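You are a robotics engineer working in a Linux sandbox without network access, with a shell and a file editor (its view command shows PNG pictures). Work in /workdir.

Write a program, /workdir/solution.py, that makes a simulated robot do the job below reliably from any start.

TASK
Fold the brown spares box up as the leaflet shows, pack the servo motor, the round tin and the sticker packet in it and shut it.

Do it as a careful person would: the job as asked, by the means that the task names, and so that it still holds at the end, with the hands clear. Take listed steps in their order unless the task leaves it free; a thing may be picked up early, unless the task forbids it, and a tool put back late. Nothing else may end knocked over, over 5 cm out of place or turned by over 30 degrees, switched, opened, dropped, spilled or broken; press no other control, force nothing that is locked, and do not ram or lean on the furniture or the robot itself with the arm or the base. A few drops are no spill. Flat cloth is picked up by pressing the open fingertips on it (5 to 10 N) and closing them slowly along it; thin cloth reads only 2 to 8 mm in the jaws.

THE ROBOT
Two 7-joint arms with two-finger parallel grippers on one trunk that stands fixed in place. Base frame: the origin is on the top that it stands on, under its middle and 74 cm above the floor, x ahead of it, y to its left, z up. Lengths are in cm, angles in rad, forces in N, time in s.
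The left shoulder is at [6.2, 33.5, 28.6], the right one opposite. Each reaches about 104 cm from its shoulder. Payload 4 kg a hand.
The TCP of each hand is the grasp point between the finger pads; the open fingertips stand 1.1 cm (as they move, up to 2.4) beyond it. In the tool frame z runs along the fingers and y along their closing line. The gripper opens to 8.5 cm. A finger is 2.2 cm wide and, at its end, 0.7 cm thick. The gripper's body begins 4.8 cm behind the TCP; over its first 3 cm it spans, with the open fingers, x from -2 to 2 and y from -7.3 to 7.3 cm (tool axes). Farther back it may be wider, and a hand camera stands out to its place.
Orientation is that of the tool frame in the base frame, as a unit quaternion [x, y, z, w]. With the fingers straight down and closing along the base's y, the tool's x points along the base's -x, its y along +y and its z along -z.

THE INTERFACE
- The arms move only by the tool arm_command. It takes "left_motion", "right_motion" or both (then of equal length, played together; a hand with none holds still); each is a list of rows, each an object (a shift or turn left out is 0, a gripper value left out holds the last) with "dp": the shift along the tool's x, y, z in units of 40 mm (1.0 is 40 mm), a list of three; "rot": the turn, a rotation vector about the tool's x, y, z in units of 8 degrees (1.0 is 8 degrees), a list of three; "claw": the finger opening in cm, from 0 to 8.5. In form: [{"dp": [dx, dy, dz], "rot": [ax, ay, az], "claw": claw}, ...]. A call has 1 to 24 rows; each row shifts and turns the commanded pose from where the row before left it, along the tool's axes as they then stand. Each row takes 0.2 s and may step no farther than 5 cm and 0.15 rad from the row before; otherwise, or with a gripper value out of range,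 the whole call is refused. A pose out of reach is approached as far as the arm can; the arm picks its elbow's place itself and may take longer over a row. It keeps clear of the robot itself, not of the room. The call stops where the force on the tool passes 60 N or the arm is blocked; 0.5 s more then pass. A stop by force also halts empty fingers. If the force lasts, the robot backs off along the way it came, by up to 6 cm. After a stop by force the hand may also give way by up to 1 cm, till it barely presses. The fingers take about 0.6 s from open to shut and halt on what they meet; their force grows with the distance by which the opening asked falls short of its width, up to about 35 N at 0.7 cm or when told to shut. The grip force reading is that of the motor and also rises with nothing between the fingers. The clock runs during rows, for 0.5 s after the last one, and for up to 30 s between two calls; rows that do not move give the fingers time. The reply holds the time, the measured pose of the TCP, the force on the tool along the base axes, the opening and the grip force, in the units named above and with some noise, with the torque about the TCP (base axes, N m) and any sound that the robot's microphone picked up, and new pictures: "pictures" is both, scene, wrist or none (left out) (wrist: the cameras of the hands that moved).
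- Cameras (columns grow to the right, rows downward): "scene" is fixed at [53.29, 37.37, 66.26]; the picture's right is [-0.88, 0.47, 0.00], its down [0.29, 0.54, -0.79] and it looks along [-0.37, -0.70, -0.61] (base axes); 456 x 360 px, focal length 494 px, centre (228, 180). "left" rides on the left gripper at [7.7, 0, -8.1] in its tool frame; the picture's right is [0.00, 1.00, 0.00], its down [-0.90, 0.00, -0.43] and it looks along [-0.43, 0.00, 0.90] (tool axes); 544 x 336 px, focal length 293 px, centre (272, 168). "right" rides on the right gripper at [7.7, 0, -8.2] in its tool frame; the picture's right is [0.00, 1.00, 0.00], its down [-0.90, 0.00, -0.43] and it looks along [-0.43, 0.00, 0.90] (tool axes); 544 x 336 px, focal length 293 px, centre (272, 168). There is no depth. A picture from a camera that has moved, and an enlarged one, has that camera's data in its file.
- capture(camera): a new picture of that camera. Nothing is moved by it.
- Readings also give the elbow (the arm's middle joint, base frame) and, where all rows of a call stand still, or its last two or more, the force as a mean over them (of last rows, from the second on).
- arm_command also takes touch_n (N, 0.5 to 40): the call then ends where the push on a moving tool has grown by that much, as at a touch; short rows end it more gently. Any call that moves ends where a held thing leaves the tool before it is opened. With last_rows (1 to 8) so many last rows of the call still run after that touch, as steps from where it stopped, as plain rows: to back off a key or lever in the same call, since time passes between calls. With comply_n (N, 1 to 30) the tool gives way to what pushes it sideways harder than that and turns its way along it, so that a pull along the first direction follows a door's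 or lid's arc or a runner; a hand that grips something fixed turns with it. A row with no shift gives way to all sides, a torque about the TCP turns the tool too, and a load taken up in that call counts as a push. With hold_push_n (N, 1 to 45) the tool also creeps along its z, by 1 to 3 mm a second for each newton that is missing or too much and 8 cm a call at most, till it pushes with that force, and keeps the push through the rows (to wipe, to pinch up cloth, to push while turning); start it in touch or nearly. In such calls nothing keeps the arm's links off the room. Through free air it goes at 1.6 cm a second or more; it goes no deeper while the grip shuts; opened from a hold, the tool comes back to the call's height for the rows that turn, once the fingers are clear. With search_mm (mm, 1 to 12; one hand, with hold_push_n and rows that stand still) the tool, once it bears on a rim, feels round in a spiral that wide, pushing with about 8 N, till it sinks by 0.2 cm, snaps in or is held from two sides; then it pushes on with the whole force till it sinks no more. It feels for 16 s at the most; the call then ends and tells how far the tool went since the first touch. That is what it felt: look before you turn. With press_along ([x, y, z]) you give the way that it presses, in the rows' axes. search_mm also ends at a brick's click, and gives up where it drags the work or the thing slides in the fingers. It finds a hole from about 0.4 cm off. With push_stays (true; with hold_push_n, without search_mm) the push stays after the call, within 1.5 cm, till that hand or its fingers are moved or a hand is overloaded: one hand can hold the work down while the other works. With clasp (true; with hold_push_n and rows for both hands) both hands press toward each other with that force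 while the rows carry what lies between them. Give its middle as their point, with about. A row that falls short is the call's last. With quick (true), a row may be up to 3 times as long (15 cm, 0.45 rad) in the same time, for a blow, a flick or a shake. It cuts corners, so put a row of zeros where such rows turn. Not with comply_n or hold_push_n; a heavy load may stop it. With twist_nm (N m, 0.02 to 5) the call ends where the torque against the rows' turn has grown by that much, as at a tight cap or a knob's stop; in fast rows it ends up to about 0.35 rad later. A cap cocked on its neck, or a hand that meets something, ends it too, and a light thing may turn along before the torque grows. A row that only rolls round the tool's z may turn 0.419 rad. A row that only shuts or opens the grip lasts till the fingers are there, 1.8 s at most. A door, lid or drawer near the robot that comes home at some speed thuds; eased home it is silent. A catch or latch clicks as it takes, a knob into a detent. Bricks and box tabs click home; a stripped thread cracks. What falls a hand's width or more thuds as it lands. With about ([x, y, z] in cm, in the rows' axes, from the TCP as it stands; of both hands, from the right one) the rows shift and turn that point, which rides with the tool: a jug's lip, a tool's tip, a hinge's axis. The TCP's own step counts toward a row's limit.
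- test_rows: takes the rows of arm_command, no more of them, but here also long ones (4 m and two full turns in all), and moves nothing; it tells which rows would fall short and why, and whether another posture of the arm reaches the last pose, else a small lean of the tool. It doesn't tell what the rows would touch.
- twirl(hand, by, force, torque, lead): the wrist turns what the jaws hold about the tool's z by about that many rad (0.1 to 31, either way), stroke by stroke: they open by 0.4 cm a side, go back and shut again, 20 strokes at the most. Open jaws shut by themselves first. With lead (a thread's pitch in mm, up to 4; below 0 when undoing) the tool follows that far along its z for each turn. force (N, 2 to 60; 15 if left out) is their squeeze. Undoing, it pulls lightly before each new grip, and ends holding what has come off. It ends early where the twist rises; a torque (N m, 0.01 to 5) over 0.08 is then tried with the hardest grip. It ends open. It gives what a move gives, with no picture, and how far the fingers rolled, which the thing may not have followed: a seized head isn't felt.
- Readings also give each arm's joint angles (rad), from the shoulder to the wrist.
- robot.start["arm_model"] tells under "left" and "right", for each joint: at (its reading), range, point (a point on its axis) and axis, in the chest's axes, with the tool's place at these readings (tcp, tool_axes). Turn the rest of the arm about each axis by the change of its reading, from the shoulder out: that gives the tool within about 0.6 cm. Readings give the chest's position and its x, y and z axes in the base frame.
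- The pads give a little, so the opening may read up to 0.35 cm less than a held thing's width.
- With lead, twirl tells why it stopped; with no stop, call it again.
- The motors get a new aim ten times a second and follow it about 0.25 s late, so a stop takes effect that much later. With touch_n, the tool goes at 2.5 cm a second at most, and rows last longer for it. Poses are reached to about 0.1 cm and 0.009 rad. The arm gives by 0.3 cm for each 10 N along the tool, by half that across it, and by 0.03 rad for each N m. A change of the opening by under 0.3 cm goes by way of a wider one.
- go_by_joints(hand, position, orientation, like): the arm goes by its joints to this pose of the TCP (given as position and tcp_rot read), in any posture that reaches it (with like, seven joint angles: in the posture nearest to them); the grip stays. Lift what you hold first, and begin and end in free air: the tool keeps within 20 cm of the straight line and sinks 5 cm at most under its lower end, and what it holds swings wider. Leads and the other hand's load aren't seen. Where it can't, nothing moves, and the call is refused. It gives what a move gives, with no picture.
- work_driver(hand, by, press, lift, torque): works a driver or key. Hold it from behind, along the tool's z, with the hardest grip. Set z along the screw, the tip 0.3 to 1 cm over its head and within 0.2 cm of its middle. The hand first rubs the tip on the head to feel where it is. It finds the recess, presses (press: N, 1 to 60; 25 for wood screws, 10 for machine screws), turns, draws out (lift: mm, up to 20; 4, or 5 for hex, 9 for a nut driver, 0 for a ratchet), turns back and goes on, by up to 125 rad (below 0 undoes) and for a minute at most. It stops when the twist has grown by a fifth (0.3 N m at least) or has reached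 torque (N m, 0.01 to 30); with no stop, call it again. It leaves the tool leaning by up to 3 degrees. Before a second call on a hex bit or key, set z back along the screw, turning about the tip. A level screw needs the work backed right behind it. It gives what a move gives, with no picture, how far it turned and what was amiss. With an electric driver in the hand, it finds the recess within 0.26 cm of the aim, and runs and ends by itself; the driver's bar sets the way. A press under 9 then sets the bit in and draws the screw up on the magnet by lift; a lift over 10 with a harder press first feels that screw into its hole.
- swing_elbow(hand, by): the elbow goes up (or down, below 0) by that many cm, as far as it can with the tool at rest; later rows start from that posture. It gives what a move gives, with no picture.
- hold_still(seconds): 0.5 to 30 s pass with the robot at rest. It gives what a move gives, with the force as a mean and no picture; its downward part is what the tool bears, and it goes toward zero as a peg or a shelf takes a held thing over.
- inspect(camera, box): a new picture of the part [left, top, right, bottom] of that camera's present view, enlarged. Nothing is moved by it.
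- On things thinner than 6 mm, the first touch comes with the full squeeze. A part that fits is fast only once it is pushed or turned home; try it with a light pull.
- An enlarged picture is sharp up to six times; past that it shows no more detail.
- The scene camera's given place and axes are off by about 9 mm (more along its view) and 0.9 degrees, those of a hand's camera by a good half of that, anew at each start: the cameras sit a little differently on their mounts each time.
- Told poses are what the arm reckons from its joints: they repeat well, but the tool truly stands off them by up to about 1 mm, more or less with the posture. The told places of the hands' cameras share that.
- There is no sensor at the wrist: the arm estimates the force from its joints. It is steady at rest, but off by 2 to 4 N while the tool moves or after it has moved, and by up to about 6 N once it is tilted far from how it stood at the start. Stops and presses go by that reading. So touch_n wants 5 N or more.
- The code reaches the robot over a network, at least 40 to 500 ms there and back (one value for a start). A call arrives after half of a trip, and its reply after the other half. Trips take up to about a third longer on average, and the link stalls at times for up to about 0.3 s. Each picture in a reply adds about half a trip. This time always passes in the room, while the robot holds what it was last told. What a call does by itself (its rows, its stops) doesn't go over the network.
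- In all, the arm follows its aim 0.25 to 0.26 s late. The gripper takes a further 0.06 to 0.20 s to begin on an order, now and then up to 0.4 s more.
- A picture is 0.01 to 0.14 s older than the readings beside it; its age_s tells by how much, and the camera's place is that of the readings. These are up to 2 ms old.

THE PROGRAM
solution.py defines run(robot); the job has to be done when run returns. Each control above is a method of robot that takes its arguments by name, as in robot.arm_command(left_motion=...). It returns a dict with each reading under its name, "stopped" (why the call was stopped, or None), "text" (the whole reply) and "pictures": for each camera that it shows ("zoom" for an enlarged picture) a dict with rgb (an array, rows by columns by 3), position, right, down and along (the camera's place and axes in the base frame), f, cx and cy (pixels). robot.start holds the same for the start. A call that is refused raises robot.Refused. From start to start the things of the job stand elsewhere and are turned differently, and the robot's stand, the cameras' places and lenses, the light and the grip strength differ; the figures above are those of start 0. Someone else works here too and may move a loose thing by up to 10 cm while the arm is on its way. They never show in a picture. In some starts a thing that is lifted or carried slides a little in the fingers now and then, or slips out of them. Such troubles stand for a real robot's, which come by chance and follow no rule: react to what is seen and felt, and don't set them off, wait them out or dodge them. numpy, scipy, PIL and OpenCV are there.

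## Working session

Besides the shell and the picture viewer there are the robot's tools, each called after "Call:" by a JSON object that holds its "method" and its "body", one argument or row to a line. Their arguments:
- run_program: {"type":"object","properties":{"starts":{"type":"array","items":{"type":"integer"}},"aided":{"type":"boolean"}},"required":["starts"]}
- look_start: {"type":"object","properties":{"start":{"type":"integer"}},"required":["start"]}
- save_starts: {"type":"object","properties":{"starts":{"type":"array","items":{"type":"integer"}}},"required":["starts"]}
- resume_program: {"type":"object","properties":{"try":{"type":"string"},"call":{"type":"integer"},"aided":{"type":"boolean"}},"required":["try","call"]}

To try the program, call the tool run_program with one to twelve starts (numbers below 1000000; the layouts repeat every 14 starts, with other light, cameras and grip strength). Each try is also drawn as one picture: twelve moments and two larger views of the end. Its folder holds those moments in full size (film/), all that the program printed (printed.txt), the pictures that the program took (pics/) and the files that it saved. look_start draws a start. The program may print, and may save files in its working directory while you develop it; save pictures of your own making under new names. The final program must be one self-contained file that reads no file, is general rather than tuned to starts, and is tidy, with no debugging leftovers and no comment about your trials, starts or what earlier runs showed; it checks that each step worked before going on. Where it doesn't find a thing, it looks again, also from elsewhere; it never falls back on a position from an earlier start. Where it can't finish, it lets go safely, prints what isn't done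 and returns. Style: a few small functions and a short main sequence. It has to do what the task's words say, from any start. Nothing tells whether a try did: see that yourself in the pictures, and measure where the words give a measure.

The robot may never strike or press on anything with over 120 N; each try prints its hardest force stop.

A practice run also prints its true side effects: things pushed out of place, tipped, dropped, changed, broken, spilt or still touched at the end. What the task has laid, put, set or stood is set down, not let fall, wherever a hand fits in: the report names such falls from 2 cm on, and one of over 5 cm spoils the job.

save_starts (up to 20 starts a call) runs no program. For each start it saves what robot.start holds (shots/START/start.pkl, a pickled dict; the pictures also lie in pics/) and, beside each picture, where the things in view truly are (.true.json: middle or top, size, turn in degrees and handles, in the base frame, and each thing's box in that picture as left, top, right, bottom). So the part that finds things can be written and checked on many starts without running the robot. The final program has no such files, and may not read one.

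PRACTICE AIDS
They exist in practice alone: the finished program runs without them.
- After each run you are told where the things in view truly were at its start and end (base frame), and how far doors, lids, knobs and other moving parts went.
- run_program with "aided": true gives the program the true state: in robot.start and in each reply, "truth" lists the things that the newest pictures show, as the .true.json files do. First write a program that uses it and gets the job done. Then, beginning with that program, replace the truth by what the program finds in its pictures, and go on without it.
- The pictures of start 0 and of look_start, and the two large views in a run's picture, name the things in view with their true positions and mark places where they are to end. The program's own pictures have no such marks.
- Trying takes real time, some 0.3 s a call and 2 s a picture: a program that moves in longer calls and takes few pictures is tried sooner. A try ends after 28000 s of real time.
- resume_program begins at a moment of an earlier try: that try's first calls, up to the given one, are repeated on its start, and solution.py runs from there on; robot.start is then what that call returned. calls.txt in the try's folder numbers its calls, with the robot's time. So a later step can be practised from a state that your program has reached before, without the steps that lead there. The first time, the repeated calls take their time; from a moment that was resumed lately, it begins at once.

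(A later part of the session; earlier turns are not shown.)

```bash
cd /workdir && cat src/c_see.py
```

```text
# ---------------------------------------------------------------- the card's shape

def mirrored(*half):
    return list(half) + [(r, -w) for r, w in reversed(half)]


EAR = [(0, 0.2), (5.9, 0.2), (5.9, 4.15), (4, 5.13), (0, 5.13)]
WING = [(0, 0.3), (1.7, 1.2), (3.3, 3.2), (4.6, 5.6), (4.6, 12.05), (0, 13.95)]
# name: (parent, crease's place in the parent, direction in the parent, outline as (from the crease, along it))
PANELS = {"front wall": ("floor", (FRONT, 0), (1, 0), mirrored((0, 8.2), (WALL, 8.2))),
          "wall top": ("front wall", (WALL, 0), (1, 0), mirrored((0, 8.0), (0.49, 8.0))),
          "inner wall": ("wall top", (0.49, 0), (1, 0), mirrored((0, 7.85), (5.1, 7.6))),
          "back wall": ("floor", (-FRONT, 0), (-1, 0), mirrored((0, 8.2), (WALL, 8.2))),
          "lid": ("back wall", (WALL, 0), (1, 0), mirrored((0, 7.72), (LID, 7.72))),
          "flap": ("lid", (LID, 0), (1, 0), mirrored((0, 7.4), (FLAP, 6.1)))}
for mark, sign in (("+", 1), ("-", -1)):
    PANELS["side" + mark] = ("floor", (0, sign * SIDE), (0, sign), mirrored((0, 7.21), (WALL, 7.21)))
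    PANELS["front ear" + mark] = ("side" + mark, (0, 7.21), (0, 1), EAR)
    PANELS["back ear" + mark] = ("side" + mark, (0, -7.21), (0, -1), EAR)
    PANELS["wing" + mark] = ("lid", (0, sign * 7.72), (0, sign), WING)


def panels(fold):
    """The outlines of the card's panels in the box frame, with each crease at its angle in fold."""
    frames = {"floor": (0.1 * UP, U, V, UP)}
    outlines = {"floor": vec(*[(u, v, 0.1) for u, v in mirrored((-FRONT, SIDE), (FRONT, SIDE))])}
    for name, (parent, (r, w), (ahead, aside), outline) in PANELS.items():
        origin, out, along, inside = frames[parent]
        origin = origin + r * out + w * along
        out, along = ahead * out + aside * along, along if ahead else out
        c, s = cs(fold[name])
        out, inside = c * out + s * inside, c * inside - s * out
        frames[name] = origin, out, along, inside
        outlines[name] = origin + np.array(outline) @ np.array([out, along])
    return outlines


def dots_on(corners):
    """Weights of the corners that give dots along an outline, and the outline's direction at each."""
    unit, dots, directions = np.eye(len(corners)), [], []
    for a, b in zip(unit, np.roll(unit, -1, 0)):
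        length = np.linalg.norm((b - a) @ corners)
        count = int(length / 0.7) + 1
        dots += [a + (b - a) * (k + 0.5) / count for k in range(count)]
        directions += [(b - a) / length] * count
    return np.array([dots, directions])


FLAT = dict.fromkeys(PANELS, 0.0)
DOTS = {name: dots_on(corners) for name, corners in panels(FLAT).items()}


def edge_dots(box, outlines):
    dots, directions = np.concatenate([DOTS[name] @ corners for name, corners in outlines.items()], axis=1)
    return box.point(dots), box.shift(directions)


def spots_within(outlines, shares):
    """Points at these shares of the way from each panel's middle to its corners."""
    return np.vstack([share * corners + (1 - share) * corners.mean(0)
                      for corners in outlines.values() for share in shares])


# ---------------------------------------------------------------- seeing

CELL = 0.125
GRID = np.dstack(np.meshgrid(np.arange(4, 68, CELL), np.arange(-66, 10, CELL), 0.0))
BOARD, BOARD_SLOPE = (8.7, 21, 27.5), slope(122.3)  # the leaflet's half depth, half width and height


def colour_cast(tints):
    """The tint of the grey table, which is the coolest that fills much of a picture."""
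    warmth = tints.sum(1)
    cool = np.median(tints[warmth <= np.percentile(warmth, 25)], axis=0)
    return np.median(tints[np.abs(tints - cool).max(1) < 0.16], axis=0)


class View:
    """A picture with its camera's place, corrected by the mount's error (shift and turn in the camera's axes)."""

    def __init__(self, picture, mount, flip=1):
        self.picture, self.mount = picture, mount
        self.place = vec(*picture["position"]) * flip
        self.axes = (vec(*(picture[name] for name in ("right", "down", "along"))) * flip).T
        logs = np.log(cv2.GaussianBlur(picture["rgb"].astype(np.float32), (0, 0), 0.7) + 6)
        self.light = logs.mean(2)
        tint = logs[..., :2] - logs[..., 1:]
        self.red, self.yellow = np.moveaxis(tint - colour_cast(tint[self.light > np.median(self.light) - 0.8]), 2, 0)
        self.brown = np.clip(np.minimum(self.red + self.yellow, 3 * self.yellow) / 0.45, 0, 1)
        self.pale = self.light - 2 * np.maximum(np.hypot(self.red, self.yellow) - 0.1, 0)

    def project(self, points):
        seen = ((points - self.place) @ self.axes - self.mount[:3]) @ turn(self.mount[3:], 1)
        centre = vec(self.picture["cx"], self.picture["cy"]) - 0.5
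        return centre + self.picture["f"] * seen[..., :2] / np.maximum(seen[..., 2:], 1)

    def from_above(self, image, z, outside=0):
        """The image as it would lie on the table's grid at this height."""
        pixels = np.float32(np.clip(self.project(GRID + z * UP), -9, 9999))
        return cv2.remap(np.float32(image), pixels, None, cv2.INTER_LINEAR, borderValue=outside)

    def cover(self, box, outlines):
        """The pixels that the card would cover."""
        image = np.zeros(self.brown.shape, np.uint8)
        for corners in outlines.values():
            cv2.fillPoly(image, [np.int32(8 * self.project(box.point(corners)))], 1, shift=3)
        return image

    def across(self, dots, directions):
        """The pixels of dots on an edge, and the edge's normals there."""
        pixels = self.project(dots)
        along = self.project(dots + 0.1 * directions) - pixels
        return pixels, along[:, ::-1] * (1, -1) / (np.linalg.norm(along, axis=1, keepdims=True) + 1e-9)


def sample(image, pixels, outside=np.nan):
    return map_coordinates(image, [pixels[..., 1], pixels[..., 0]], output=float, order=1, cval=outside)


def profiles(image, pixels, normals, offsets):
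    return sample(image, pixels[:, None] + normals[:, None] * np.reshape(offsets, (-1, 1)))


def search(score, around, spread, step):
    """The frame with the best score within this spread of another's x, y and azimuth, and that score."""
    xs, ys, azimuths = (middle + np.arange(-half, half + by / 2, by)
                        for middle, half, by in zip(around.pose, spread, step))
    places = np.array([(x, y, 0) for x in xs for y in ys])
    scores = np.array([score(lambda points: places[:, None] + points @ turn(UP, azimuth).T) for azimuth in azimuths])
    row, column = np.unravel_index(scores.argmax(), scores.shape)
    return Frame(*places[column, :2], azimuths[row]), scores.max()


def search_card(views, fold, around, spread):
    """The place where the most of the card's shape falls on brown."""
    spots = spots_within(panels(fold), (0.4, 0.9))
    evidence = [cv2.GaussianBlur(view.brown, (0, 0), 2) - 0.35 for view in views]

    def score(placed):
        return sum(sample(image, view.project(placed(spots)), 0).sum(1) for view, image in zip(views, evidence))

    return search(score, around, spread, (1.5, 1.5, 6))[0]


def match_outline(view, box, fold, reach):
    """Pairs the dots of the card's silhouette with the nearest ends of the brown within reach pixels."""
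    outlines = panels(fold)
    pixels, normals = view.across(*edge_dots(box, outlines))
    side = profiles(view.cover(box, outlines), pixels, normals, (-3, 3)) @ (1, -1)
    normals = normals * np.sign(side)[:, None]
    offsets = np.arange(-reach - 3, reach + 3.1, 0.25)
    drop = np.nan_to_num(-4 * gaussian_filter1d(profiles(view.brown, pixels, normals, offsets), 4, order=1))
    best = (drop * np.exp(-(offsets / (2 * reach + 3)) ** 2)).argmax(1)
    rim = np.abs(side) > 0.9
    found = rim & (drop[np.arange(len(best)), best] > 0.1) & (np.abs(offsets[best]) <= reach)
    return np.flatnonzero(found), (pixels + normals * offsets[best, None])[found], normals[found], rim.sum()


def fit_card(views, box, fold, reaches, mounts=()):
    """Fits the box's place, its bent creases and these mounts to the silhouettes. Also returns the share that fits."""
    prior = np.concatenate([box.pose, list(fold.values()), *mounts])
    leeway = np.concatenate([(5, 5, 10), [3 if angle else 0.02 for angle in fold.values()], [0.15] * 6 * len(mounts)])

    def unpack(step):
        pose, angles, errors = np.split(prior + step * leeway, (3, 3 + len(fold)))
        for mount, error in zip(mounts, errors.reshape(-1, 6)):
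            mount[:] = error
        return Frame(*pose), dict(zip(fold, angles))

    def misses(step):
        place, angles = unpack(step)
        dots, _ = edge_dots(place, panels(angles))
        gaps = np.concatenate([((view.project(dots[which]) - pixels) * normals).sum(1)
                               for view, (which, pixels, normals, _) in zip(views, matches)])
        return np.concatenate([gaps / (1 + (4 * gaps / reach) ** 2) ** 0.25, step])

    step = np.zeros(len(prior))
    for reach in reaches:
        matches = [match_outline(view, *unpack(step), reach) for view in views]
        step = least_squares(misses, step, method="lm", max_nfev=6 * len(prior)).x
    place, angles = unpack(step)
    share = sum(len(match[0]) for match in matches) / max(1, sum(match[3] for match in matches))
    return place, {name: angles[name] if fold[name] else 0 for name in fold}, share


def scan_crease(views, box, fold, name):
    """The angle of a crease at which the card covers the brown best and its panel's edges lie on edges."""
    def score(angle):
        outlines = panels({**fold, name: angle})
        dots = edge_dots(box, {name: outlines[name]})
        total = 0
        for view in views:
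            pixels, normals = view.across(*dots)
            steps = np.abs(np.diff(profiles(view.light, pixels, normals, (-1.5, 0, 1.5)))).sum(1)
            covered = view.brown[view.cover(box, outlines) > 0]
            total += np.nansum(np.minimum(steps / 0.3, 1)) + (covered - 0.5).sum() / 20
        return total

    return max(range(-24, 125, 2), key=score)


def measure_card(views, box, fold, creases):
    """Fits the card near where it is expected and measures these creases afresh."""
    box, fold, share = fit_card(views, box, fold, (16, 8, 4, 2))
    for _ in creases[:2]:
        for name in creases:
            fold[name] = scan_crease(views, box, fold, name)
        box, fold, share = fit_card(views, box, fold, (8, 4, 2))
    return box, fold, share


def find_table_edge(views, box):
    """The table's edge ahead of the card, as a frame on it whose u points off the table."""
    def score(placed):
        total = 0
        for view in views:
            inner, outer = (view.project(placed(np.linspace(-35 * V, 25 * V, 41) + u * U)) for u in (-width, width))
            bare = np.maximum(sample(view.brown, inner), sample(view.brown, outer)) < 0.8
            steps = [sample(image, inner) - sample(image, outer) for image in (view.light, view.red, view.yellow)]
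            total += np.linalg.norm(np.nansum(bare * np.clip(steps, -0.12, 0.12), 2), axis=0)
        return total

    edge = Frame(*box.pose + (27, 0, 0))
    for width, spread, step in ((1.2, (22, 0, 40), (1, 1, 2.5)), (0.4, (1.5, 0, 3), (0.25, 1, 0.5))):
        edge, _ = search(score, edge, spread, step)
    return edge


def find_leaflet(views):
    """The frame under the leaflet's white board with u toward its reader, or None if it does not stand in view."""
    def border(inset):
        foot = [v * V + inset * BOARD_SLOPE for v in np.linspace(-19, 19, 12)]
        sides = [v * V + r * BOARD_SLOPE for v in (BOARD[1] - inset, inset - BOARD[1]) for r in np.linspace(2, 20, 6)]
        return BOARD[0] * U + np.array(foot + sides)

    def score(placed):
        inner, outer = placed(border(1.2 * width)), placed(border(-1.2 * width))
        steps = [sample(paper, view.project(inner)) - sample(ground, view.project(outer))
                 for view, (paper, ground) in zip(views, images)]
        foot, sides = np.split(np.nansum(np.clip(steps, -0.25, 0.25), 0), 2, axis=1)
        return np.minimum(foot.sum(1), 2 * sides.sum(1))

    board = Frame(27, 0, 0)
    for width, spread, step in ((3, (33, 45, 180), (3, 3, 12)), (1, (4, 4, 12), (1, 1, 3)),
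                                (0.4, (1, 1, 3), (0.33, 0.33, 1))):
        ink = np.ones([int(7 * width) | 1] * 2)
        images = [[cv2.GaussianBlur(image, (0, 0), 2 * width) for image in (cv2.dilate(view.pale, ink), view.light)]
                  for view in views]
        board, contrast = search(score, board, spread, step)
    return board if contrast > 7 else None


class Thing(NamedTuple):
    """Something to pack, as seen on the table; under a doubt of 1 the sighting is sure."""
    centre: np.ndarray
    azimuth: float
    doubt: float


def find_patch(view, masks, heights, length, width):
    """The patch in any of the masks that, laid on all these heights, is most like a rectangle of this size."""
    things = [Thing(vec(0, 0, 0), 0, np.inf)]
    for mask in masks:
        mask = cv2.morphologyEx(np.uint8(mask), cv2.MORPH_CLOSE, np.ones((7, 7)))
        footprint = np.all([view.from_above(mask, z) > 0.5 for z in heights], axis=0)
        for contour in cv2.findContours(np.uint8(footprint), cv2.RETR_EXTERNAL, cv2.CHAIN_APPROX_SIMPLE)[0]:
            centre, sides, angle = cv2.minAreaRect(contour)
            if cv2.contourArea(contour) * CELL ** 2 > 0.2 * length * width:
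                misfit = abs(max(sides) * CELL / length - 1) + abs(min(sides) * CELL / width - 1)
                azimuth = angle + 90 * (sides[0] < sides[1])
                things.append(Thing(GRID[0, 0] + CELL * vec(*centre, 0), azimuth, misfit / 0.3))
    return min(things, key=lambda thing: thing.doubt)


def find_packet(view):
    """Goes by its green, which glare may pale."""
    return find_patch(view, [(view.red < -tint) & (view.yellow > 0) for tint in (0.3, 0.11)], (0, 1.8), 5.5, 3.6)


def shifted(image, d):
    """An image on the table's grid in which each cell holds what lies this far from it."""
    return np.roll(image, np.int32(np.round(-d[1::-1] / CELL)), (0, 1))


def find_tin(view):
    """Looks for a disc of the tin's size that is paler than what lies all round it."""
    light, pale = (view.from_above(image, 2, np.nan) for image in (view.light, view.pale))
    steps = [np.clip(shifted(pale, 1.6 * out) - shifted(light, 2.4 * out), -0.3, 0.3)
             for out in map(level, range(0, 360, 15))]
    score = cv2.GaussianBlur(np.nan_to_num(np.mean(steps, 0) + np.min(steps, 0)), (0, 0), 1.5)
    return Thing(GRID[np.unravel_index(score.argmax(), score.shape)], 0, (0.22 / max(score.max(), 1e-6)) ** 2)


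def find_case(view, size=(4, 3.4)):
    """Looks for the four sharp edges round the servo's bare, dark face."""
    light = view.from_above(view.light, 2, np.nan)
    dark = (view.light < np.median(view.light)) & (np.hypot(view.red, view.yellow) < 0.2)
    plain = cv2.blur(view.from_above(dark, 2), (17, 17)) > 0.9
    things = []
    for azimuth in range(0, 180, 6):
        edges = []
        for out, along, depth in ((level(azimuth), level(azimuth + 90), size[0]),
                                  (level(azimuth + 90), level(azimuth), size[1])):
            step = np.clip(shifted(light, 0.16 * out) - shifted(light, -0.16 * out), -0.2, 0.2)
            edge = np.abs(np.mean([shifted(step, r * along) for r in (-1.3, -0.45, 0.45, 1.3)], 0))
            edges += [shifted(edge, side * depth / 2 * out) for side in (-1, 1)]
        score = cv2.GaussianBlur(np.nan_to_num(plain * (np.mean(edges, 0) + np.min(edges, 0))), (0, 0), 1)
        doubt = (0.22 / max(score.max(), 1e-6)) ** 2
        things.append(Thing(GRID[np.unravel_index(score.argmax(), score.shape)], azimuth, doubt))
    return min(things, key=lambda thing: thing.doubt)


def find_servo(view):
    """Goes by the purple label, which glare may pale, or else by the case."""
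    label = find_patch(view, [(view.red > tint) & (view.yellow < -1.8 * tint) for tint in (0.2, 0.065)], [2], 3.2, 2.1)
    return label if label.doubt < 1 else min(label, find_case(view), key=lambda thing: thing.doubt)
```

```bash
cd /workdir && cat src/d_fold.py
```

```text
# ---------------------------------------------------------------- folding the tray

def hold_down(arm, box, u, v, camera, lean, toward=None):
    """Presses the card on the table with the shut fingers till the hand is moved again."""
    R = hand_axes(camera, lean, toward)
    lowest = -np.sign(R[2].round(2)) * vec(1.1, 0.7, 0)
    arm.enter(box.way((u, v, 1.3), R, 0, lowest))
    if not arm.touch(-UP, 2):
        raise Trouble("no table under the hand that holds the card down")
    arm.press(16)


def pinch(arm, what):
    arm.grip(0)
    if not arm.holds_card():
        raise Trouble(f"the {arm.name} hand did not get hold of {what}")


def drag_card(arm, box, goal):
    """Slides the flat card toward the goal under the open fingertips, a little too far since they slip and give."""
    places = [(u, 8.2, 1) for u in (-10, -4.5, -2, 2)]
    at = next((place for place in places if box.point(place)[0] > 19), places[-1])
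    arm.enter(box.way(at, hand_axes(0), 7.5))
    arm.touch(-UP, 2)
    arm.press(9, stay=False, rows=3)
    shift, twist = goal.point(at) - box.point(at), goal.azimuth - box.azimuth
    end = Way(arm.aim.p + 1.08 * shift + np.clip(shift / 2, -0.2, 0.2),
              turn(UP, 1.03 * twist + np.clip(1.5 * twist, -3.2, 3.2)) @ arm.aim.R, 7.5)
    arm.go(end, step=1.5, swing=0.05, hold_push_n=9)
    arm.settle()
    arm.rise()


def side_grip(arm, box, claw=0):
    """The waypoint for pinching the upright side on this arm's hand from above."""
    return box.tcp_way((2, arm.side * SIDE, 4.3), hand_axes(180, 22) if arm.side > 0 else hand_axes(0), claw)


def shift_tray(arms, box, goal):
    """Slides the box to the goal by a side, with the first of these arms that reaches well."""
    def spare(arm):
        ways = side_grip(arm, box).above(18), side_grip(arm, box), side_grip(arm, goal)
        return min(2, *[arm.spare_reach(way.wrist()) for way in ways])

    arm = max(arms, key=spare)
    arm.enter(side_grip(arm, box, 4))
    pinch(arm, "the side")
    arm.go(side_grip(arm, goal), step=1.5, swing=0.05)
    arm.grip(3)
    arm.rise()


def peel_side(arm, box):
    """Feels for the side's edge on the table and lifts it by friction along its arc."""
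    out = arm.side * V
    arm.enter(box.way(out * (SIDE + WALL + 0.9) + UP, hand_axes(90 * arm.side), 0, (-1.1, 0, 0)))
    arm.touch(-UP, 2, 5)
    if not arm.touch(box.shift(-out), 2):
        return arm.rise()
    arc = []
    for angle in np.linspace(0, 62, 9):
        (c, s), bite = cs(angle), np.interp(angle, (0, 60), (0.55, 0.3))
        arc.append(arm.pose.opened(0).moved(box.shift(out * ((WALL - bite) * c - WALL) + UP * (WALL - bite / 2) * s)))
    arm.go(*arc, step=0.8)


def fold_side(arm, holder, box, angle_now):
    """Folds the side on this arm's hand well past upright, so that it springs back to upright."""
    def at(v, z, lean):
        return box.way((0, arm.side * (SIDE + v), z), hand_axes(90 * arm.side, lean), 0, (-1.1, 0, 0))

    hold_down(holder, box, 0, 4 * holder.side, 90 * holder.side, 20)
    if angle_now < 22:
        peel_side(arm, box)
    else:
        arm.enter(at(6.5, 6, 10))
    over = [at(4.3 * c + 0.1 * s, 0.1 + 4.3 * s - 0.1 * c, 8) for c, s in map(cs, (105, 120, 130, 140, 148))]
    arm.go(at(5.8, 4.7, 10), at(5.8, 1.7, 32), step=1.5)
    arm.go(at(3, 1.9, 32), at(1.5, 2.9, 25), at(0.1, 3.8, 15), *over, step=0.8)
    arm.wait(20)
    arm.go(over[1], at(0.1, 3.8, 15), at(3, 4.5, 10), at(3, 14, 10), step=1.5)
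    holder.rise()


def sweep_ear(arm, box, end, side, camera, lean=0):
    """Sweeps an ear (end: 1 front, -1 back) round its upright crease with one finger of the open hand."""
    across, along = vec(-0.766, -0.643), vec(0.643, -0.766)
    path = []
    for angle in (-31, -15, 0, 16, 33, 50, 70, 90, 108, 125, 140, 150, 160):
        radius = np.interp(angle, (50, 70, 90, 108), (5.3, 3.9, 4.4, 4.6))
        claw = np.interp(angle, (-31, -15, 0, 16, 33), (8.5, 8, 7, 5.5, 4))
        c, s = cs(angle)
        p = vec(7.21, 8.2) + radius * vec(c, -s) + 0.1 * vec(s, c) + (1.1 if angle > 50 else -1.1) * along
        p += across * (claw / 2 + (0.7 if angle > 140 else 0))
        R = hand_axes(camera, lean * np.interp(angle, (33, 50, 70), (1, 0.65, 0)))
        path.append(box.way((end * p[0], side * p[1], 0.7), R, claw))
    arm.enter(path[0], 15)
    arm.go(*path[1:], step=1.2)
    arm.wait(6)
    arm.go(*path[-2:5:-1])
    arm.rise()


def fold_back_ear(arm, holder, box):
    hold_down(holder, box, 5, 4.5 * holder.side, 90 * holder.side, 22)
    sweep_ear(arm, box, -1, arm.side, -90 - 40 * arm.side, 0 if arm.side > 0 else 20)
    holder.rise()


def fold_front_ear(far, near, box, side):
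    hold_down(far, box, -10.5, 0, 180, 20, 160)
    sweep_ear(near, box, 1, side, -50 * side)
    far.rise()


def straighten_sides(arms, box):
    """Pushes the sides, which the sweeps have splayed, upright from both hands at once."""
    def beside(arm, v):
        return box.way((1.5, arm.side * v, 4), hand_axes(90 * arm.side, 20), 0, (-1.1, 0, 0))

    for arm in arms:
        arm.enter(beside(arm, 11))
    go_together(arms, [beside(arm, 9) for arm in arms])
    go_together(arms, [beside(arm, 8) for arm in arms])
    arms[0].wait(2)
    go_together(arms, [beside(arm, 11) for arm in arms])
    go_together(arms, [beside(arm, 13).above(16) for arm in arms])


def crease_front(arm, holder, box):
    """Takes the inner wall from the side, where it overhangs the table, and creases it and the front wall."""
    def fork(wall, curl, aside=45, tilt=0, claw=0, depth=2.6, gap=0):
        out, (c, s) = slope(wall + curl), cs(aside)
        R = turn(out, -tilt) @ axes_from(-out * s - V * c, V * s - out * c)
        under = -np.sign(R[:, 1] @ slope(wall + curl + 90))
        crease = vec(FRONT, -7.7, 0.1) + WALL * slope(wall) + 0.49 * slope(wall + curl / 4)
        return box.way(crease + (3.4 if aside > 65 else 4) * out, R, claw, (0, under * (claw / 2 - gap), -depth))

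    hold_down(holder, box, -4.5, 0.5, 180, 14, 150)
    arm.enter(fork(0, 0, 85, 36, 4.5, -2, 1.5))
    arm.go(fork(0, 0, 85, 36, 4.5, 2.3, 1), fork(10, 4, 85, 30, 3.5, 2.3, 0.1), fork(22, 8, 72, 26, 3, 2.3, 0.1),
           fork(32, 12, 60, 15, 2, 2.3, 0.1), fork(32, 22, 48, 0, 1.2, gap=0.4), step=1, swing=0.1)
    pinch(arm, "the inner wall")
    arm.go(*[fork(wall, curl) for wall, curl in ((30, 45), (28, 65), (27, 82), (27, 100))], step=1, swing=0.1)
    arm.wait(3)
    arm.go(*[fork(wall, curl) for wall, curl in ((42, 76), (60, 56), (76, 44))], step=1, swing=0.1)
    arm.go(fork(60, 45, claw=2.5, gap=1.2), fork(45, 45, claw=3.5, gap=1.7), fork(45, 45, claw=3.5, depth=-4, gap=1.7),
           step=1, swing=0.1)
    arm.rise(18)
    holder.rise()


def tuck_front(arm, holder, box):
    """The front finger sets the front wall upright while the rear one rolls the inner wall down over the ears."""
    def jaw(u, z, claw=4.5):
        return box.way((u + claw / 2, -2, z), hand_axes(-90, 25), claw)

    hold_down(holder, box, -4.5, 0.5, 180, 14, 150)
    arm.enter(jaw(15, 7.6))
    arm.go(jaw(12.5, 8), jaw(10, 8.7), jaw(8.5, 8.7), jaw(7.1, 8.4), jaw(6.1, 7.95), jaw(5.5, 7.3), jaw(5.2, 6.3),
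           jaw(4.9, 5.5), jaw(4.3, 5.2), jaw(3.5, 5.1), jaw(3.9, 4.5, 4), jaw(4.4, 3.8, 3.5), jaw(5, 3.1, 2.9),
           jaw(5.7, 2.4, 2), step=0.6)
    for z in (2.6, 3, 3.4):  # the hand rises as it shuts, since the tabs have to ride up on the floor
        arm.go(jaw(6.3, z - 0.4, 1.3), jaw(7.4, z, 0), step=0.6)
        if 0.3 < arm.grip(0) < 1:
            return holder.rise()
    raise Trouble("the inner wall did not roll over the ears")


def seat_front(far, near, box):
    """Presses the wall's top down and eases the pinch, so that the inner wall slides down till its tabs click home."""
    far.enter(box.way((7.2, 4.5, 7.2), hand_axes(0)))
    far.touch(-UP, 3, 5)
    for force, claw in ((24, 1.3), (12, 0), (30, 1.3), (12, 0), (34, 1.3), (8, 0), (40, 1.3), (12, 0)):
        far.press(force)
        near.grip(claw)
        if far.clicks + near.clicks:
            break
    else:
        raise Trouble("the front wall's tabs did not click home")
    far.rise()
    near.grip(3)
    near.rise()


def lock_front(far, near, box):
    tuck_front(near, far, box)
    seat_front(far, near, box)


# ---------------------------------------------------------------- folding the lid

def lid_point(wall, lid, r, v=0, inward=0):
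    """The point r along the lid, with the back wall and the lid folded by these angles."""
    return (vec(-FRONT, v, 0.1) + WALL * slope(180 - wall) + r * slope(180 - wall - lid)
            + inward * slope(90 - wall - lid))


def lid_grip(arm, box, claw, lift=0, forward=0):
    """The waypoint for pinching the upright lid from above, across the flap's crease."""
    return box.way((forward - FRONT, 4 * arm.side, 18.2 + lift), hand_axes(90 * arm.side, 27)).opened(claw)


def raise_back_wall(far, near, box, wall_now):
    """Tips the tray on its front edge, takes the lid with the near hand and lowers the tray in front of it."""
    def lift(tilt):
        return 2 * FRONT * cs(tilt)[1]

    def tipped(tilt, claw=0):
        R, grip = turn(V, tilt), side_grip(far, ORIGIN)
        p = vec(-FRONT, 0, lift(tilt) + 0.02 * min(tilt, 10)) + R @ (grip.p + FRONT * U)
        return box.tcp_way(p, R @ grip.R, claw)

    def catch(lean, claw, deeper=0):
        c, s = cs(lean)
        return lid_grip(near, box, claw, lift(59) + 18.2 * (s - 1) + 0.15 - deeper, -18.2 * c)

    near.jump(box.tcp_way((-5, -20, 36), hand_axes(-90, 27)))
    far.enter(tipped(0, 3.5))
    pinch(far, "the side")
    far.go(*map(tipped, (10, 20, 35, 50, 59)), step=1.5, swing=0.1)
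    leans = 90 + (wall_now - 32.5) * vec(1, 0.6, 0.12)
    near.go(catch(leans[0], 8.5, 0.7).back(9))
    near.go(catch(leans[0], 8.5, 0.7), catch(leans[1], 6.5, 0.5), catch(leans[2], 3), catch(90, 1.5), step=1.5)
    near.grip(0)
    tilt = 59
    while tilt > 26 and near.holds_card():
        tilt -= 8.5
        go_together((far, near), (tipped(tilt), lid_grip(near, box, 0, lift(tilt) + 0.35)))
    if not near.holds_card():
        near.let_go(7)
        pinch(far, "the side")
        far.go(*map(tipped, np.linspace(tilt, 0, 6)), step=1.5, swing=0.1)
        raise Trouble("the lid did not stay in the near hand")
    far.grip(3.5)
    far.go(far.aim.back(6), far.aim.moved(box.shift((6, 8, 14))))
    near.go(lid_grip(near, box, 0), step=1)


def draw_under_lid(arm, box, goal):
    """Draws a tray that has slid forward back under the held lid and gives the back wall's crease time to set."""
    start, end = (place.tcp_way((2, arm.side * SIDE, 4.3), hand_axes(0)) for place in (box, goal))
    arm.enter(start.opened(4))
    pinch(arm, "the side")
    arm.go(end, step=1)
    arm.wait(10)
    arm.grip(3)
    arm.rise()


def fold_wing(arm, box):
    """Sweeps the wing on this arm's side far inward, while the other hand holds the lid upright."""
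    def at(u, v, z=14, lean=45):
        return box.way((u - FRONT, arm.side * (7.72 + v), z), hand_axes(0, lean, 75 * arm.side))

    path = []
    for angle, radius in ((-35, 4.2), (0, 3.7), (25, 3.7), (50, 3.7), (75, 3.8), (90, 3.9), (105, 2.8), (120, 3.6),
                          (138, 3.7), (163, 3.7)):
        c, s = cs(angle)
        path.append(at(radius * s - 0.1 * c + (1.1 if angle > 90 else -1.1), radius * c + 0.1 * s + 0.45))
    arm.grip(0)
    for way in (at(10, 8.5, 24, 24), at(-3.6, 8.3, 17, 35), path[0]):
        arm.jump(way)
    arm.go(*path[1:], step=1)
    arm.wait(8)
    arm.go(at(6.3, -3), at(12, 5, 22, 24))


def hand_lid_over(giver, taker, box):
    grip = lid_grip(taker, box, 3)
    taker.jump(grip.back(11).moved(box.shift(4 * taker.side * V)))
    taker.go(grip.back(11), grip)
    pinch(taker, "the lid")
    giver.grip(2.5)
    giver.go(giver.aim.back(10), giver.aim.back(10).moved(box.shift((8, 6 * giver.side, 0))))


def fold_flap(far, near, box):
    """With the flap in the far hand, lays the lid back and bends the flap forward."""
    def flap(wall, angle, claw=0):
        out, (c, s) = slope(180 - wall - angle), cs(np.interp(angle, (0, 60), (22, 27)))
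        R = axes_from(V * c - out * s, -out * c - V * s)
        return box.way(lid_point(wall, 0, LID, 2) + 1.5 * out, R).opened(claw)

    hold_down(near, box, 2, -1, 0, 20, -40)
    far.grip(1.2)
    far.go(lid_grip(far, box, 1.2), flap(90, 0, 1.2), step=1)
    pinch(far, "the flap")
    far.go(*[flap(*angles) for angles in ((80, 15), (70, 32), (62, 50), (54, 66), (44, 82), (37, 95), (32, 105))],
            step=1.5, swing=0.1)
    far.wait(4)
    far.go(flap(32, 85), flap(32, 65), step=1.5)
    far.grip(3)
    far.go(far.aim.back(8), far.aim.back(8).moved(box.shift((0, 3, 5))), step=1.5)
    near.rise()


def on_lid(rise, short=3.4):
    """The point on the lid's outside this far short of the flap, with the lid still open by this angle."""
    return lid_point(90, 90 - rise, LID - short, 0, -0.1)


def corner_way(box, p, pitch=0, claw=8.5, aside=0):
    """The far hand astride the lid and its flap, with the rear pad's lower corner on p."""
    R = turn(V, pitch) @ hand_axes(90, 20 + 15 * aside)
    return box.way(p + (2.3 + 3 * aside) * V, R, claw, (1.1, -np.sign(R[0, 1]) * claw / 2, 0))


def swing_lid(far, near, box, wall_now, lid_now):
    """Swings the lid most of the way over with the far hand, while the near one keeps the box from sliding."""
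    def behind(wall, lid):
        aside = np.interp(wall, (66, 90), (1, 0.2))
        return corner_way(box, lid_point(wall, lid, 14.3) - vec(0.1, 0, 2.1), aside=aside)

    front_stop = box.way((7.7, 0, 2.5), hand_axes(0, 45), 7.5, (-1.1, 0, 0))
    near.enter(front_stop.moved(box.shift(2 * U)), 14)
    near.go(front_stop, step=1)
    path = [corner_way(box, on_lid(*place)) for place in ((82, 2.4), (72, 2.7), (60, 3.1), (50, 3.4))]
    if wall_now + lid_now < 105:
        path = [behind(*angles) for angles in np.linspace((wall_now, lid_now), (90, 0), 7)] + path
    far.enter(path[0].moved(box.shift(-2 * U)), 24)
    far.go(*path, step=1)
    near.go(front_stop.moved(box.shift((4, -4, 0))), front_stop.moved(box.shift((4, -20, 10))))
    far.go(corner_way(box, on_lid(40)), corner_way(box, on_lid(32)), step=1)


def tuck_flap(arm, box):
    """The rear finger holds the lid while the front one leads the flap round its crease and down into the box."""
    def tuck(rise, flap):
        span = lid_point(90, 90 - rise, LID) + 3 * slope(rise - flap) + 0.1 * slope(rise - flap + 90) - on_lid(rise)
        return corner_way(box, on_lid(rise), np.degrees(np.arctan2(-span[2], span[0])), np.linalg.norm(span))

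    for steep in (115, 122, 129):
        arm.go(corner_way(box, on_lid(25), -10), step=1, swing=0.06)
        arm.go(*[tuck(25, flap) for flap in (33, 33, 33, 55, 70, 85, 100, steep)], step=0.7, swing=0.06)
        arm.go(tuck(21, steep), tuck(17, steep), tuck(13, steep - 11), step=0.7, swing=0.06)
        if arm.pose.claw < arm.aim.claw + 0.5 and arm.pose.p[2] < arm.aim.p[2] + 0.5:
            return
        arm.go(tuck(25, 70), corner_way(box, on_lid(32)), step=1)
    raise Trouble("the flap would not go into the box")


def shut_lid(far, near, box, fold):
    """Swings the lid over, tucks the flap in against the near hand set behind the box and presses the lid home."""
    back_stop = box.way((-7.7, -1.5, 3.2), hand_axes(180), 7.5, (-1.1, 0, 0))
    swing_lid(far, near, box, fold["back wall"], fold["lid"])
    near.jump(back_stop.moved(box.shift((0, -13, 14))))
    near.go(*[back_stop.moved(box.shift(d)) for d in ((-2, -5, 8), (-1.3, 0, 1), (0, 0, 0))])
    tuck_flap(far, box)
    far.grip(5.2)
    far.go(*[corner_way(box, on_lid(rise), pitch, 5.2) for rise, pitch in ((13, 10), (13, 0), (6, -4), (0, -6))],
           step=0.7, swing=0.06)
    far.wait(3)
    far.rise()
    near.go(back_stop.moved(box.shift((-1.3, 0, 1))), back_stop.moved(box.shift((-1, -6, 12))))
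```

```bash
cd /workdir && cat src/e_0room.py src/e_pack.py
```

```text
# ---------------------------------------------------------------- room to work

class Room:
    """What bounds the work: the table's edge, the leaflet and how far along the edge things are seen to stand."""

    def __init__(self, views, box, things):
        self.edge, self.leaflet = find_table_edge(views, box), find_leaflet(views)
        standing = [*FEET, *[thing.centre for thing in things], (self.leaflet or box).origin]
        self.ends = np.sort(self.edge.local(np.array(standing))[:, 1])[[0, -1]]

    def inside(self, points):
        """How far points lie within the table's edge."""
        return -self.edge.local(points)[..., 0]

    def between_ends(self, points):
        return np.ptp(self.ends) / 2 - np.abs(self.edge.local(points)[..., 1] - self.ends.mean())

    def gap(self, points, behind=7):
        """How far points are from the leaflet, and from the unseen room that begins so far behind it."""
        if not self.leaflet:
            return np.full(points.shape[:-1], np.inf)
        u, v, z = np.moveaxis(self.leaflet.local(points), -1, 0)
        ahead = (u - BOARD[0]) * BOARD_SLOPE[2] - z * BOARD_SLOPE[0]
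        beside = np.linalg.norm(np.maximum([ahead, -u - BOARD[0], np.abs(v) - BOARD[1], z - BOARD[2]], 0), axis=0)
        return np.minimum(beside, u + BOARD[0] + behind)


def hand_balls(way):
    """Balls (x, y, z, radius) that fill the fingertips, the knuckles, the camera and last the wrist."""
    tips = [(x, side * (way.claw / 2 + 0.35), 1, 0.45) for x in (-0.7, 0.7) for side in (-1, 1)]
    balls = vec(*tips, (0, 5, -5.5, 2), (0, -5, -5.5, 2), (7.8, 0, -8.8, 2.5), (7, 4.5, -13.6, 2.6),
                (7, -4.5, -13.6, 2.6), (0, 0, -11, 3.8), (0, 0, -20, 3.8), (0, 0, -HAND, 5))
    return np.column_stack([way.p + balls[:, :3] @ way.R.T, balls[:, 3]])


def card_points(fold, every=3):
    """Points along the panels' edges and within them, in the box frame."""
    outlines = panels(fold)
    return np.vstack([edge_dots(ORIGIN, outlines)[0][::every], spots_within(outlines, (0.15, 0.55))])


class StandIn(Arm):
    """Takes an arm's place in a rehearsal: it moves nothing and notes where the hand would be and would touch down."""

    def __init__(self, arm):
        self.name, self.side, self.flip, self.shoulder = arm.name, arm.side, arm.flip, arm.shoulder
        self.clicks, self.balls, self.touches = 0, [], []

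    @property
    def pose(self):
        return self.aim.opened(max(self.aim.claw, 0.4))

    def call(self, control, **arguments):
        return {"stopped": None, "text": ""}

    def note(self, reply):
        pass

    def rows(self, ways):
        self.balls += map(hand_balls, ways[::-3])

    def jump(self, way):
        self.aim = way
        self.rows([way])

    def touch(self, direction, depth, force=6):
        self.touches.append(hand_balls(self.aim)[:4, :3].mean(0))
        self.jump(self.aim.moved(direction))
        return True


def choose_site(room, stand_ins, fold, start, usual):
    """Where the box is to lie for what was rehearsed: as usual or, if that is cramped, at a roomier place nearby."""
    card, balls = card_points(fold), np.vstack([np.vstack(arm.balls) for arm in stand_ins])
    sunk = balls[balls[:, 2] - balls[:, 3] < -0.6]
    borne = [(6, v, 0) for v in (-7, 7)] if fold["front wall"] > 80 else [(3, 0, 0)]
    borne = vec(*borne, *[point for arm in stand_ins for point in arm.touches])

    def margin(placed):
        margins = [room.inside(placed(borne)) - 1, -room.inside(placed(sunk[:, :3])) - sunk[:, 3],
                   room.gap(placed(balls[:, :3])) - balls[:, 3]]
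        margins += [room.gap(share * placed(card) + (1 - share) * start.point(card)) - 0.5 for share in (0.5, 1)]
        margins += [3 * (np.linalg.norm(placed(card) - foot, axis=2) - 4.5) for foot in FEET]
        for arm in stand_ins:
            wrists = placed(np.array(arm.balls)[:, -1, :3])
            margins += [arm.spare_reach(wrists), room.gap(arm.upper_arm(wrists), 14) - 12]
        return np.hstack(margins).min(1)

    def score(placed):
        return np.minimum(margin(placed), 2.5) - np.linalg.norm(placed(card) - start.point(card), axis=2).mean(1) / 12

    if search(margin, usual, (0, 0, 0), (1, 1, 1))[1] > 1.2:
        return usual
    azimuth, turning = room.edge.azimuth / 2, abs(room.edge.azimuth) / 2 + 5  # from as usual to square with the edge
    site, _ = search(score, Frame(34, -22, azimuth), (12, 14, turning), (2, 2, 4))
    return search(score, Frame(*site.pose[:2], azimuth), (3, 3, turning), (0.5, 0.5, 2))[0]


# ---------------------------------------------------------------- packing

class Kind(NamedTuple):
    """How a thing is found, its length and width, and its place in the box."""
    find: object
    length: float
    width: float
    slot: tuple


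KINDS = {"servo motor": Kind(find_servo, 5.4, 4.2, (-3.3, -2.8)),
         "round tin": Kind(find_tin, 4.3, 4.3, (2.8, 0)),
         "sticker packet": Kind(find_packet, 5.5, 3.6, (-3.3, 2.8))}
LOOKOUTS = [Way(vec(*place), hand_axes(*angles), 8.5) for place, angles in (
    ((38, -32, 26), (0,)), ((30, -44, 26), (90, 20, -90)), ((28, -47, 24), (0, 12)), ((37, -27, 24), (-90,)))]


def find_thing(arm, name, last):
    """Looks for a thing from where the hand is, over its last place and from elsewhere. Returns it and that view."""
    over_last = [Way(last.centre + vec(4, 0, 22), hand_axes(0), 8.5)] if last else []
    sightings = []
    for post in (None, *over_last, *LOOKOUTS):
        with suppress(Trouble):
            view = arm.view(post)
            sightings.append((KINDS[name].find(view), view))
        if sightings[-1][0].doubt < 1:
            break
    thing, view = min(sightings, key=lambda sighting: sighting[0].doubt)
    if thing.doubt > 2.7:
        raise Trouble(f"the {name} is nowhere to be seen")
    return thing, view


def sight_things(views):
    """The things that these views show well enough, by name."""
    best = {name: min(map(kind.find, views), key=lambda thing: thing.doubt) for name, kind in KINDS.items()}
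    return {name: thing for name, thing in best.items() if thing.doubt < 2}


def rim(kind, thing):
    """Points round the top edge of a thing."""
    points = np.array([level(azimuth) for azimuth in range(0, 360, 30)])
    if kind.length > kind.width:
        points = np.clip(1.9 * points, -1, 1)
    return thing.centre + 2 * UP + points * vec(kind.length, kind.width, 0) / 2 @ turn(UP, thing.azimuth).T


def distances(points, others):
    """How far each point is, seen from above, from the nearest of the others."""
    return KDTree(others[:, :2]).query(points[:, :2])[0]


def clearance(way, room, obstacles):
    """How near the hand comes to the leaflet or an obstacle when it goes straight down on the waypoint."""
    balls = hand_balls(way)
    gaps = balls[:, None, :3] - obstacles
    gaps[..., 2] = np.maximum(gaps[..., 2], 0)
    return (np.minimum(np.linalg.norm(gaps, axis=2).min(1), room.gap(balls[:, :3])) - balls[:, 3]).min()


def choose_grasp(arm, room, kind, thing, obstacles, least_lean):
    """The best grasp that is clear and in reach, its azimuth and whether the hand then also fits into the box."""
    grasps = []
    for twist, lean in product(range(0, 360, 90 if kind.length > kind.width else 20), range(least_lean, 45, 5)):
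        azimuth, (c, s), width = thing.azimuth + twist, cs(lean), kind.length if twist % 180 else kind.width
        askew = abs((azimuth - azimuth_of(thing.centre - arm.shoulder) + 180) % 360 - 180)
        tips = thing.centre + UP * (0.35 + 1.1 * s) - 0.6 * s / c * level(azimuth)
        way = tip_way(tips, hand_axes(azimuth, lean), width).opened(width + 2.2)
        fits = lean <= 15 and width == kind.width
        if askew < 110 and arm.spare_reach(way.wrist()) > 1.6:
            merit = min(clearance(way, room, obstacles), 0.8) + 0.4 * fits - lean / 60 - askew / 600
            grasps.append((merit, way, azimuth, fits))
    if not grasps:
        raise Trouble("a thing to pack lies out of reach")
    return max(grasps, key=lambda grasp: grasp[0])[1:]


def take(arm, kind, thing, way):
    """Checks from close above that the thing is still there, feels down and grips. Returns whether it has it."""
    arm.enter(way.moved(7 * UP).opened(8.5), 20)
    for _ in range(2):
        nearer = kind.find(arm.view())
        if nearer.doubt < 2 * max(thing.doubt, 1) and np.linalg.norm(nearer.centre - thing.centre) < 1.2:
            arm.go(way.moved(nearer.centre - thing.centre + 5 * UP))
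            return not arm.touch(-UP, 5, 8) and arm.grip(0) > 1.5
        arm.go(arm.aim.back(4))
    return False


def free_spot(room, kind, thing, obstacles, busy, lean):
    """The nearest clear spot on the table that is in reach of a hand leaning outward by this much."""
    spots, half = vec(*product(np.arange(14, 62, 0.5), np.arange(-54, 0, 0.5), [0])), kind.length / 2
    wrist = np.linalg.norm(spots - FEET[0], axis=1) + HAND * cs(lean)[1]
    spare = np.min([KDTree(obstacles).query(spots + 7 * UP)[0] - 7.2, room.gap(spots) - 8,
                    distances(spots, np.vstack([obstacles, *busy])) - half - 2.8,
                    2 * (room.inside(spots) - half - 1.6), 2 * room.between_ends(spots), 3 * (wrist - 27)], axis=0)
    return spots[np.argmax(np.minimum(spare, 0) - np.linalg.norm(spots - thing.centre, axis=1) / 30)]


def carry(arm, way, thing, goal, twist, obstacles):
    """Carries a thing that was gripped at this waypoint to just over the goal, no higher than it has to."""
    passed = obstacles[distances(obstacles, np.linspace(thing.centre, goal, 30)) < 6]
    lift, R = UP * np.clip(2 + passed[:, 2].max(initial=0), 3, 7.5), turn(UP, twist)
    end = Way(goal + R @ (way.p - thing.centre), R @ way.R, 0)
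    arm.go(arm.aim.moved(lift), end.moved(lift), end.moved(2 * UP), holding=True)


def move_thing(job, name, lies_well, busy, into=None):
    """Moves a thing till its rim lies well: into the box if the grasp fits in, else to a spot off the busy points."""
    arm, kind, least_lean = job.near, KINDS[name], 0 if into else 10
    for _ in range(10):
        thing, view = find_thing(arm, name, job.things.get(name))
        job.things[name] = thing
        if lies_well(rim(kind, thing)):
            return
        known = {**job.things, **sight_things([view])}
        others = [rim(KINDS[other], known[other]) for other in known if other != name]
        obstacles = np.vstack([job.box.point(card_points(job.fold, 1)), *others])
        way, azimuth, fits = choose_grasp(arm, job.room, kind, thing, obstacles, least_lean)
        if into and fits:
            goal, heading = into.point((*kind.slot, 0.2)), into.azimuth
        else:
            goal = free_spot(job.room, kind, thing, obstacles, busy, least_lean)
            heading = azimuth_of(goal - arm.shoulder)
        if take(arm, kind, thing, way):
            carry(arm, way, thing, goal, heading - azimuth, obstacles)
            job.things[name] = thing._replace(centre=goal)
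        arm.let_go()
    raise Trouble(f"the {name} could not be moved to its place")
```

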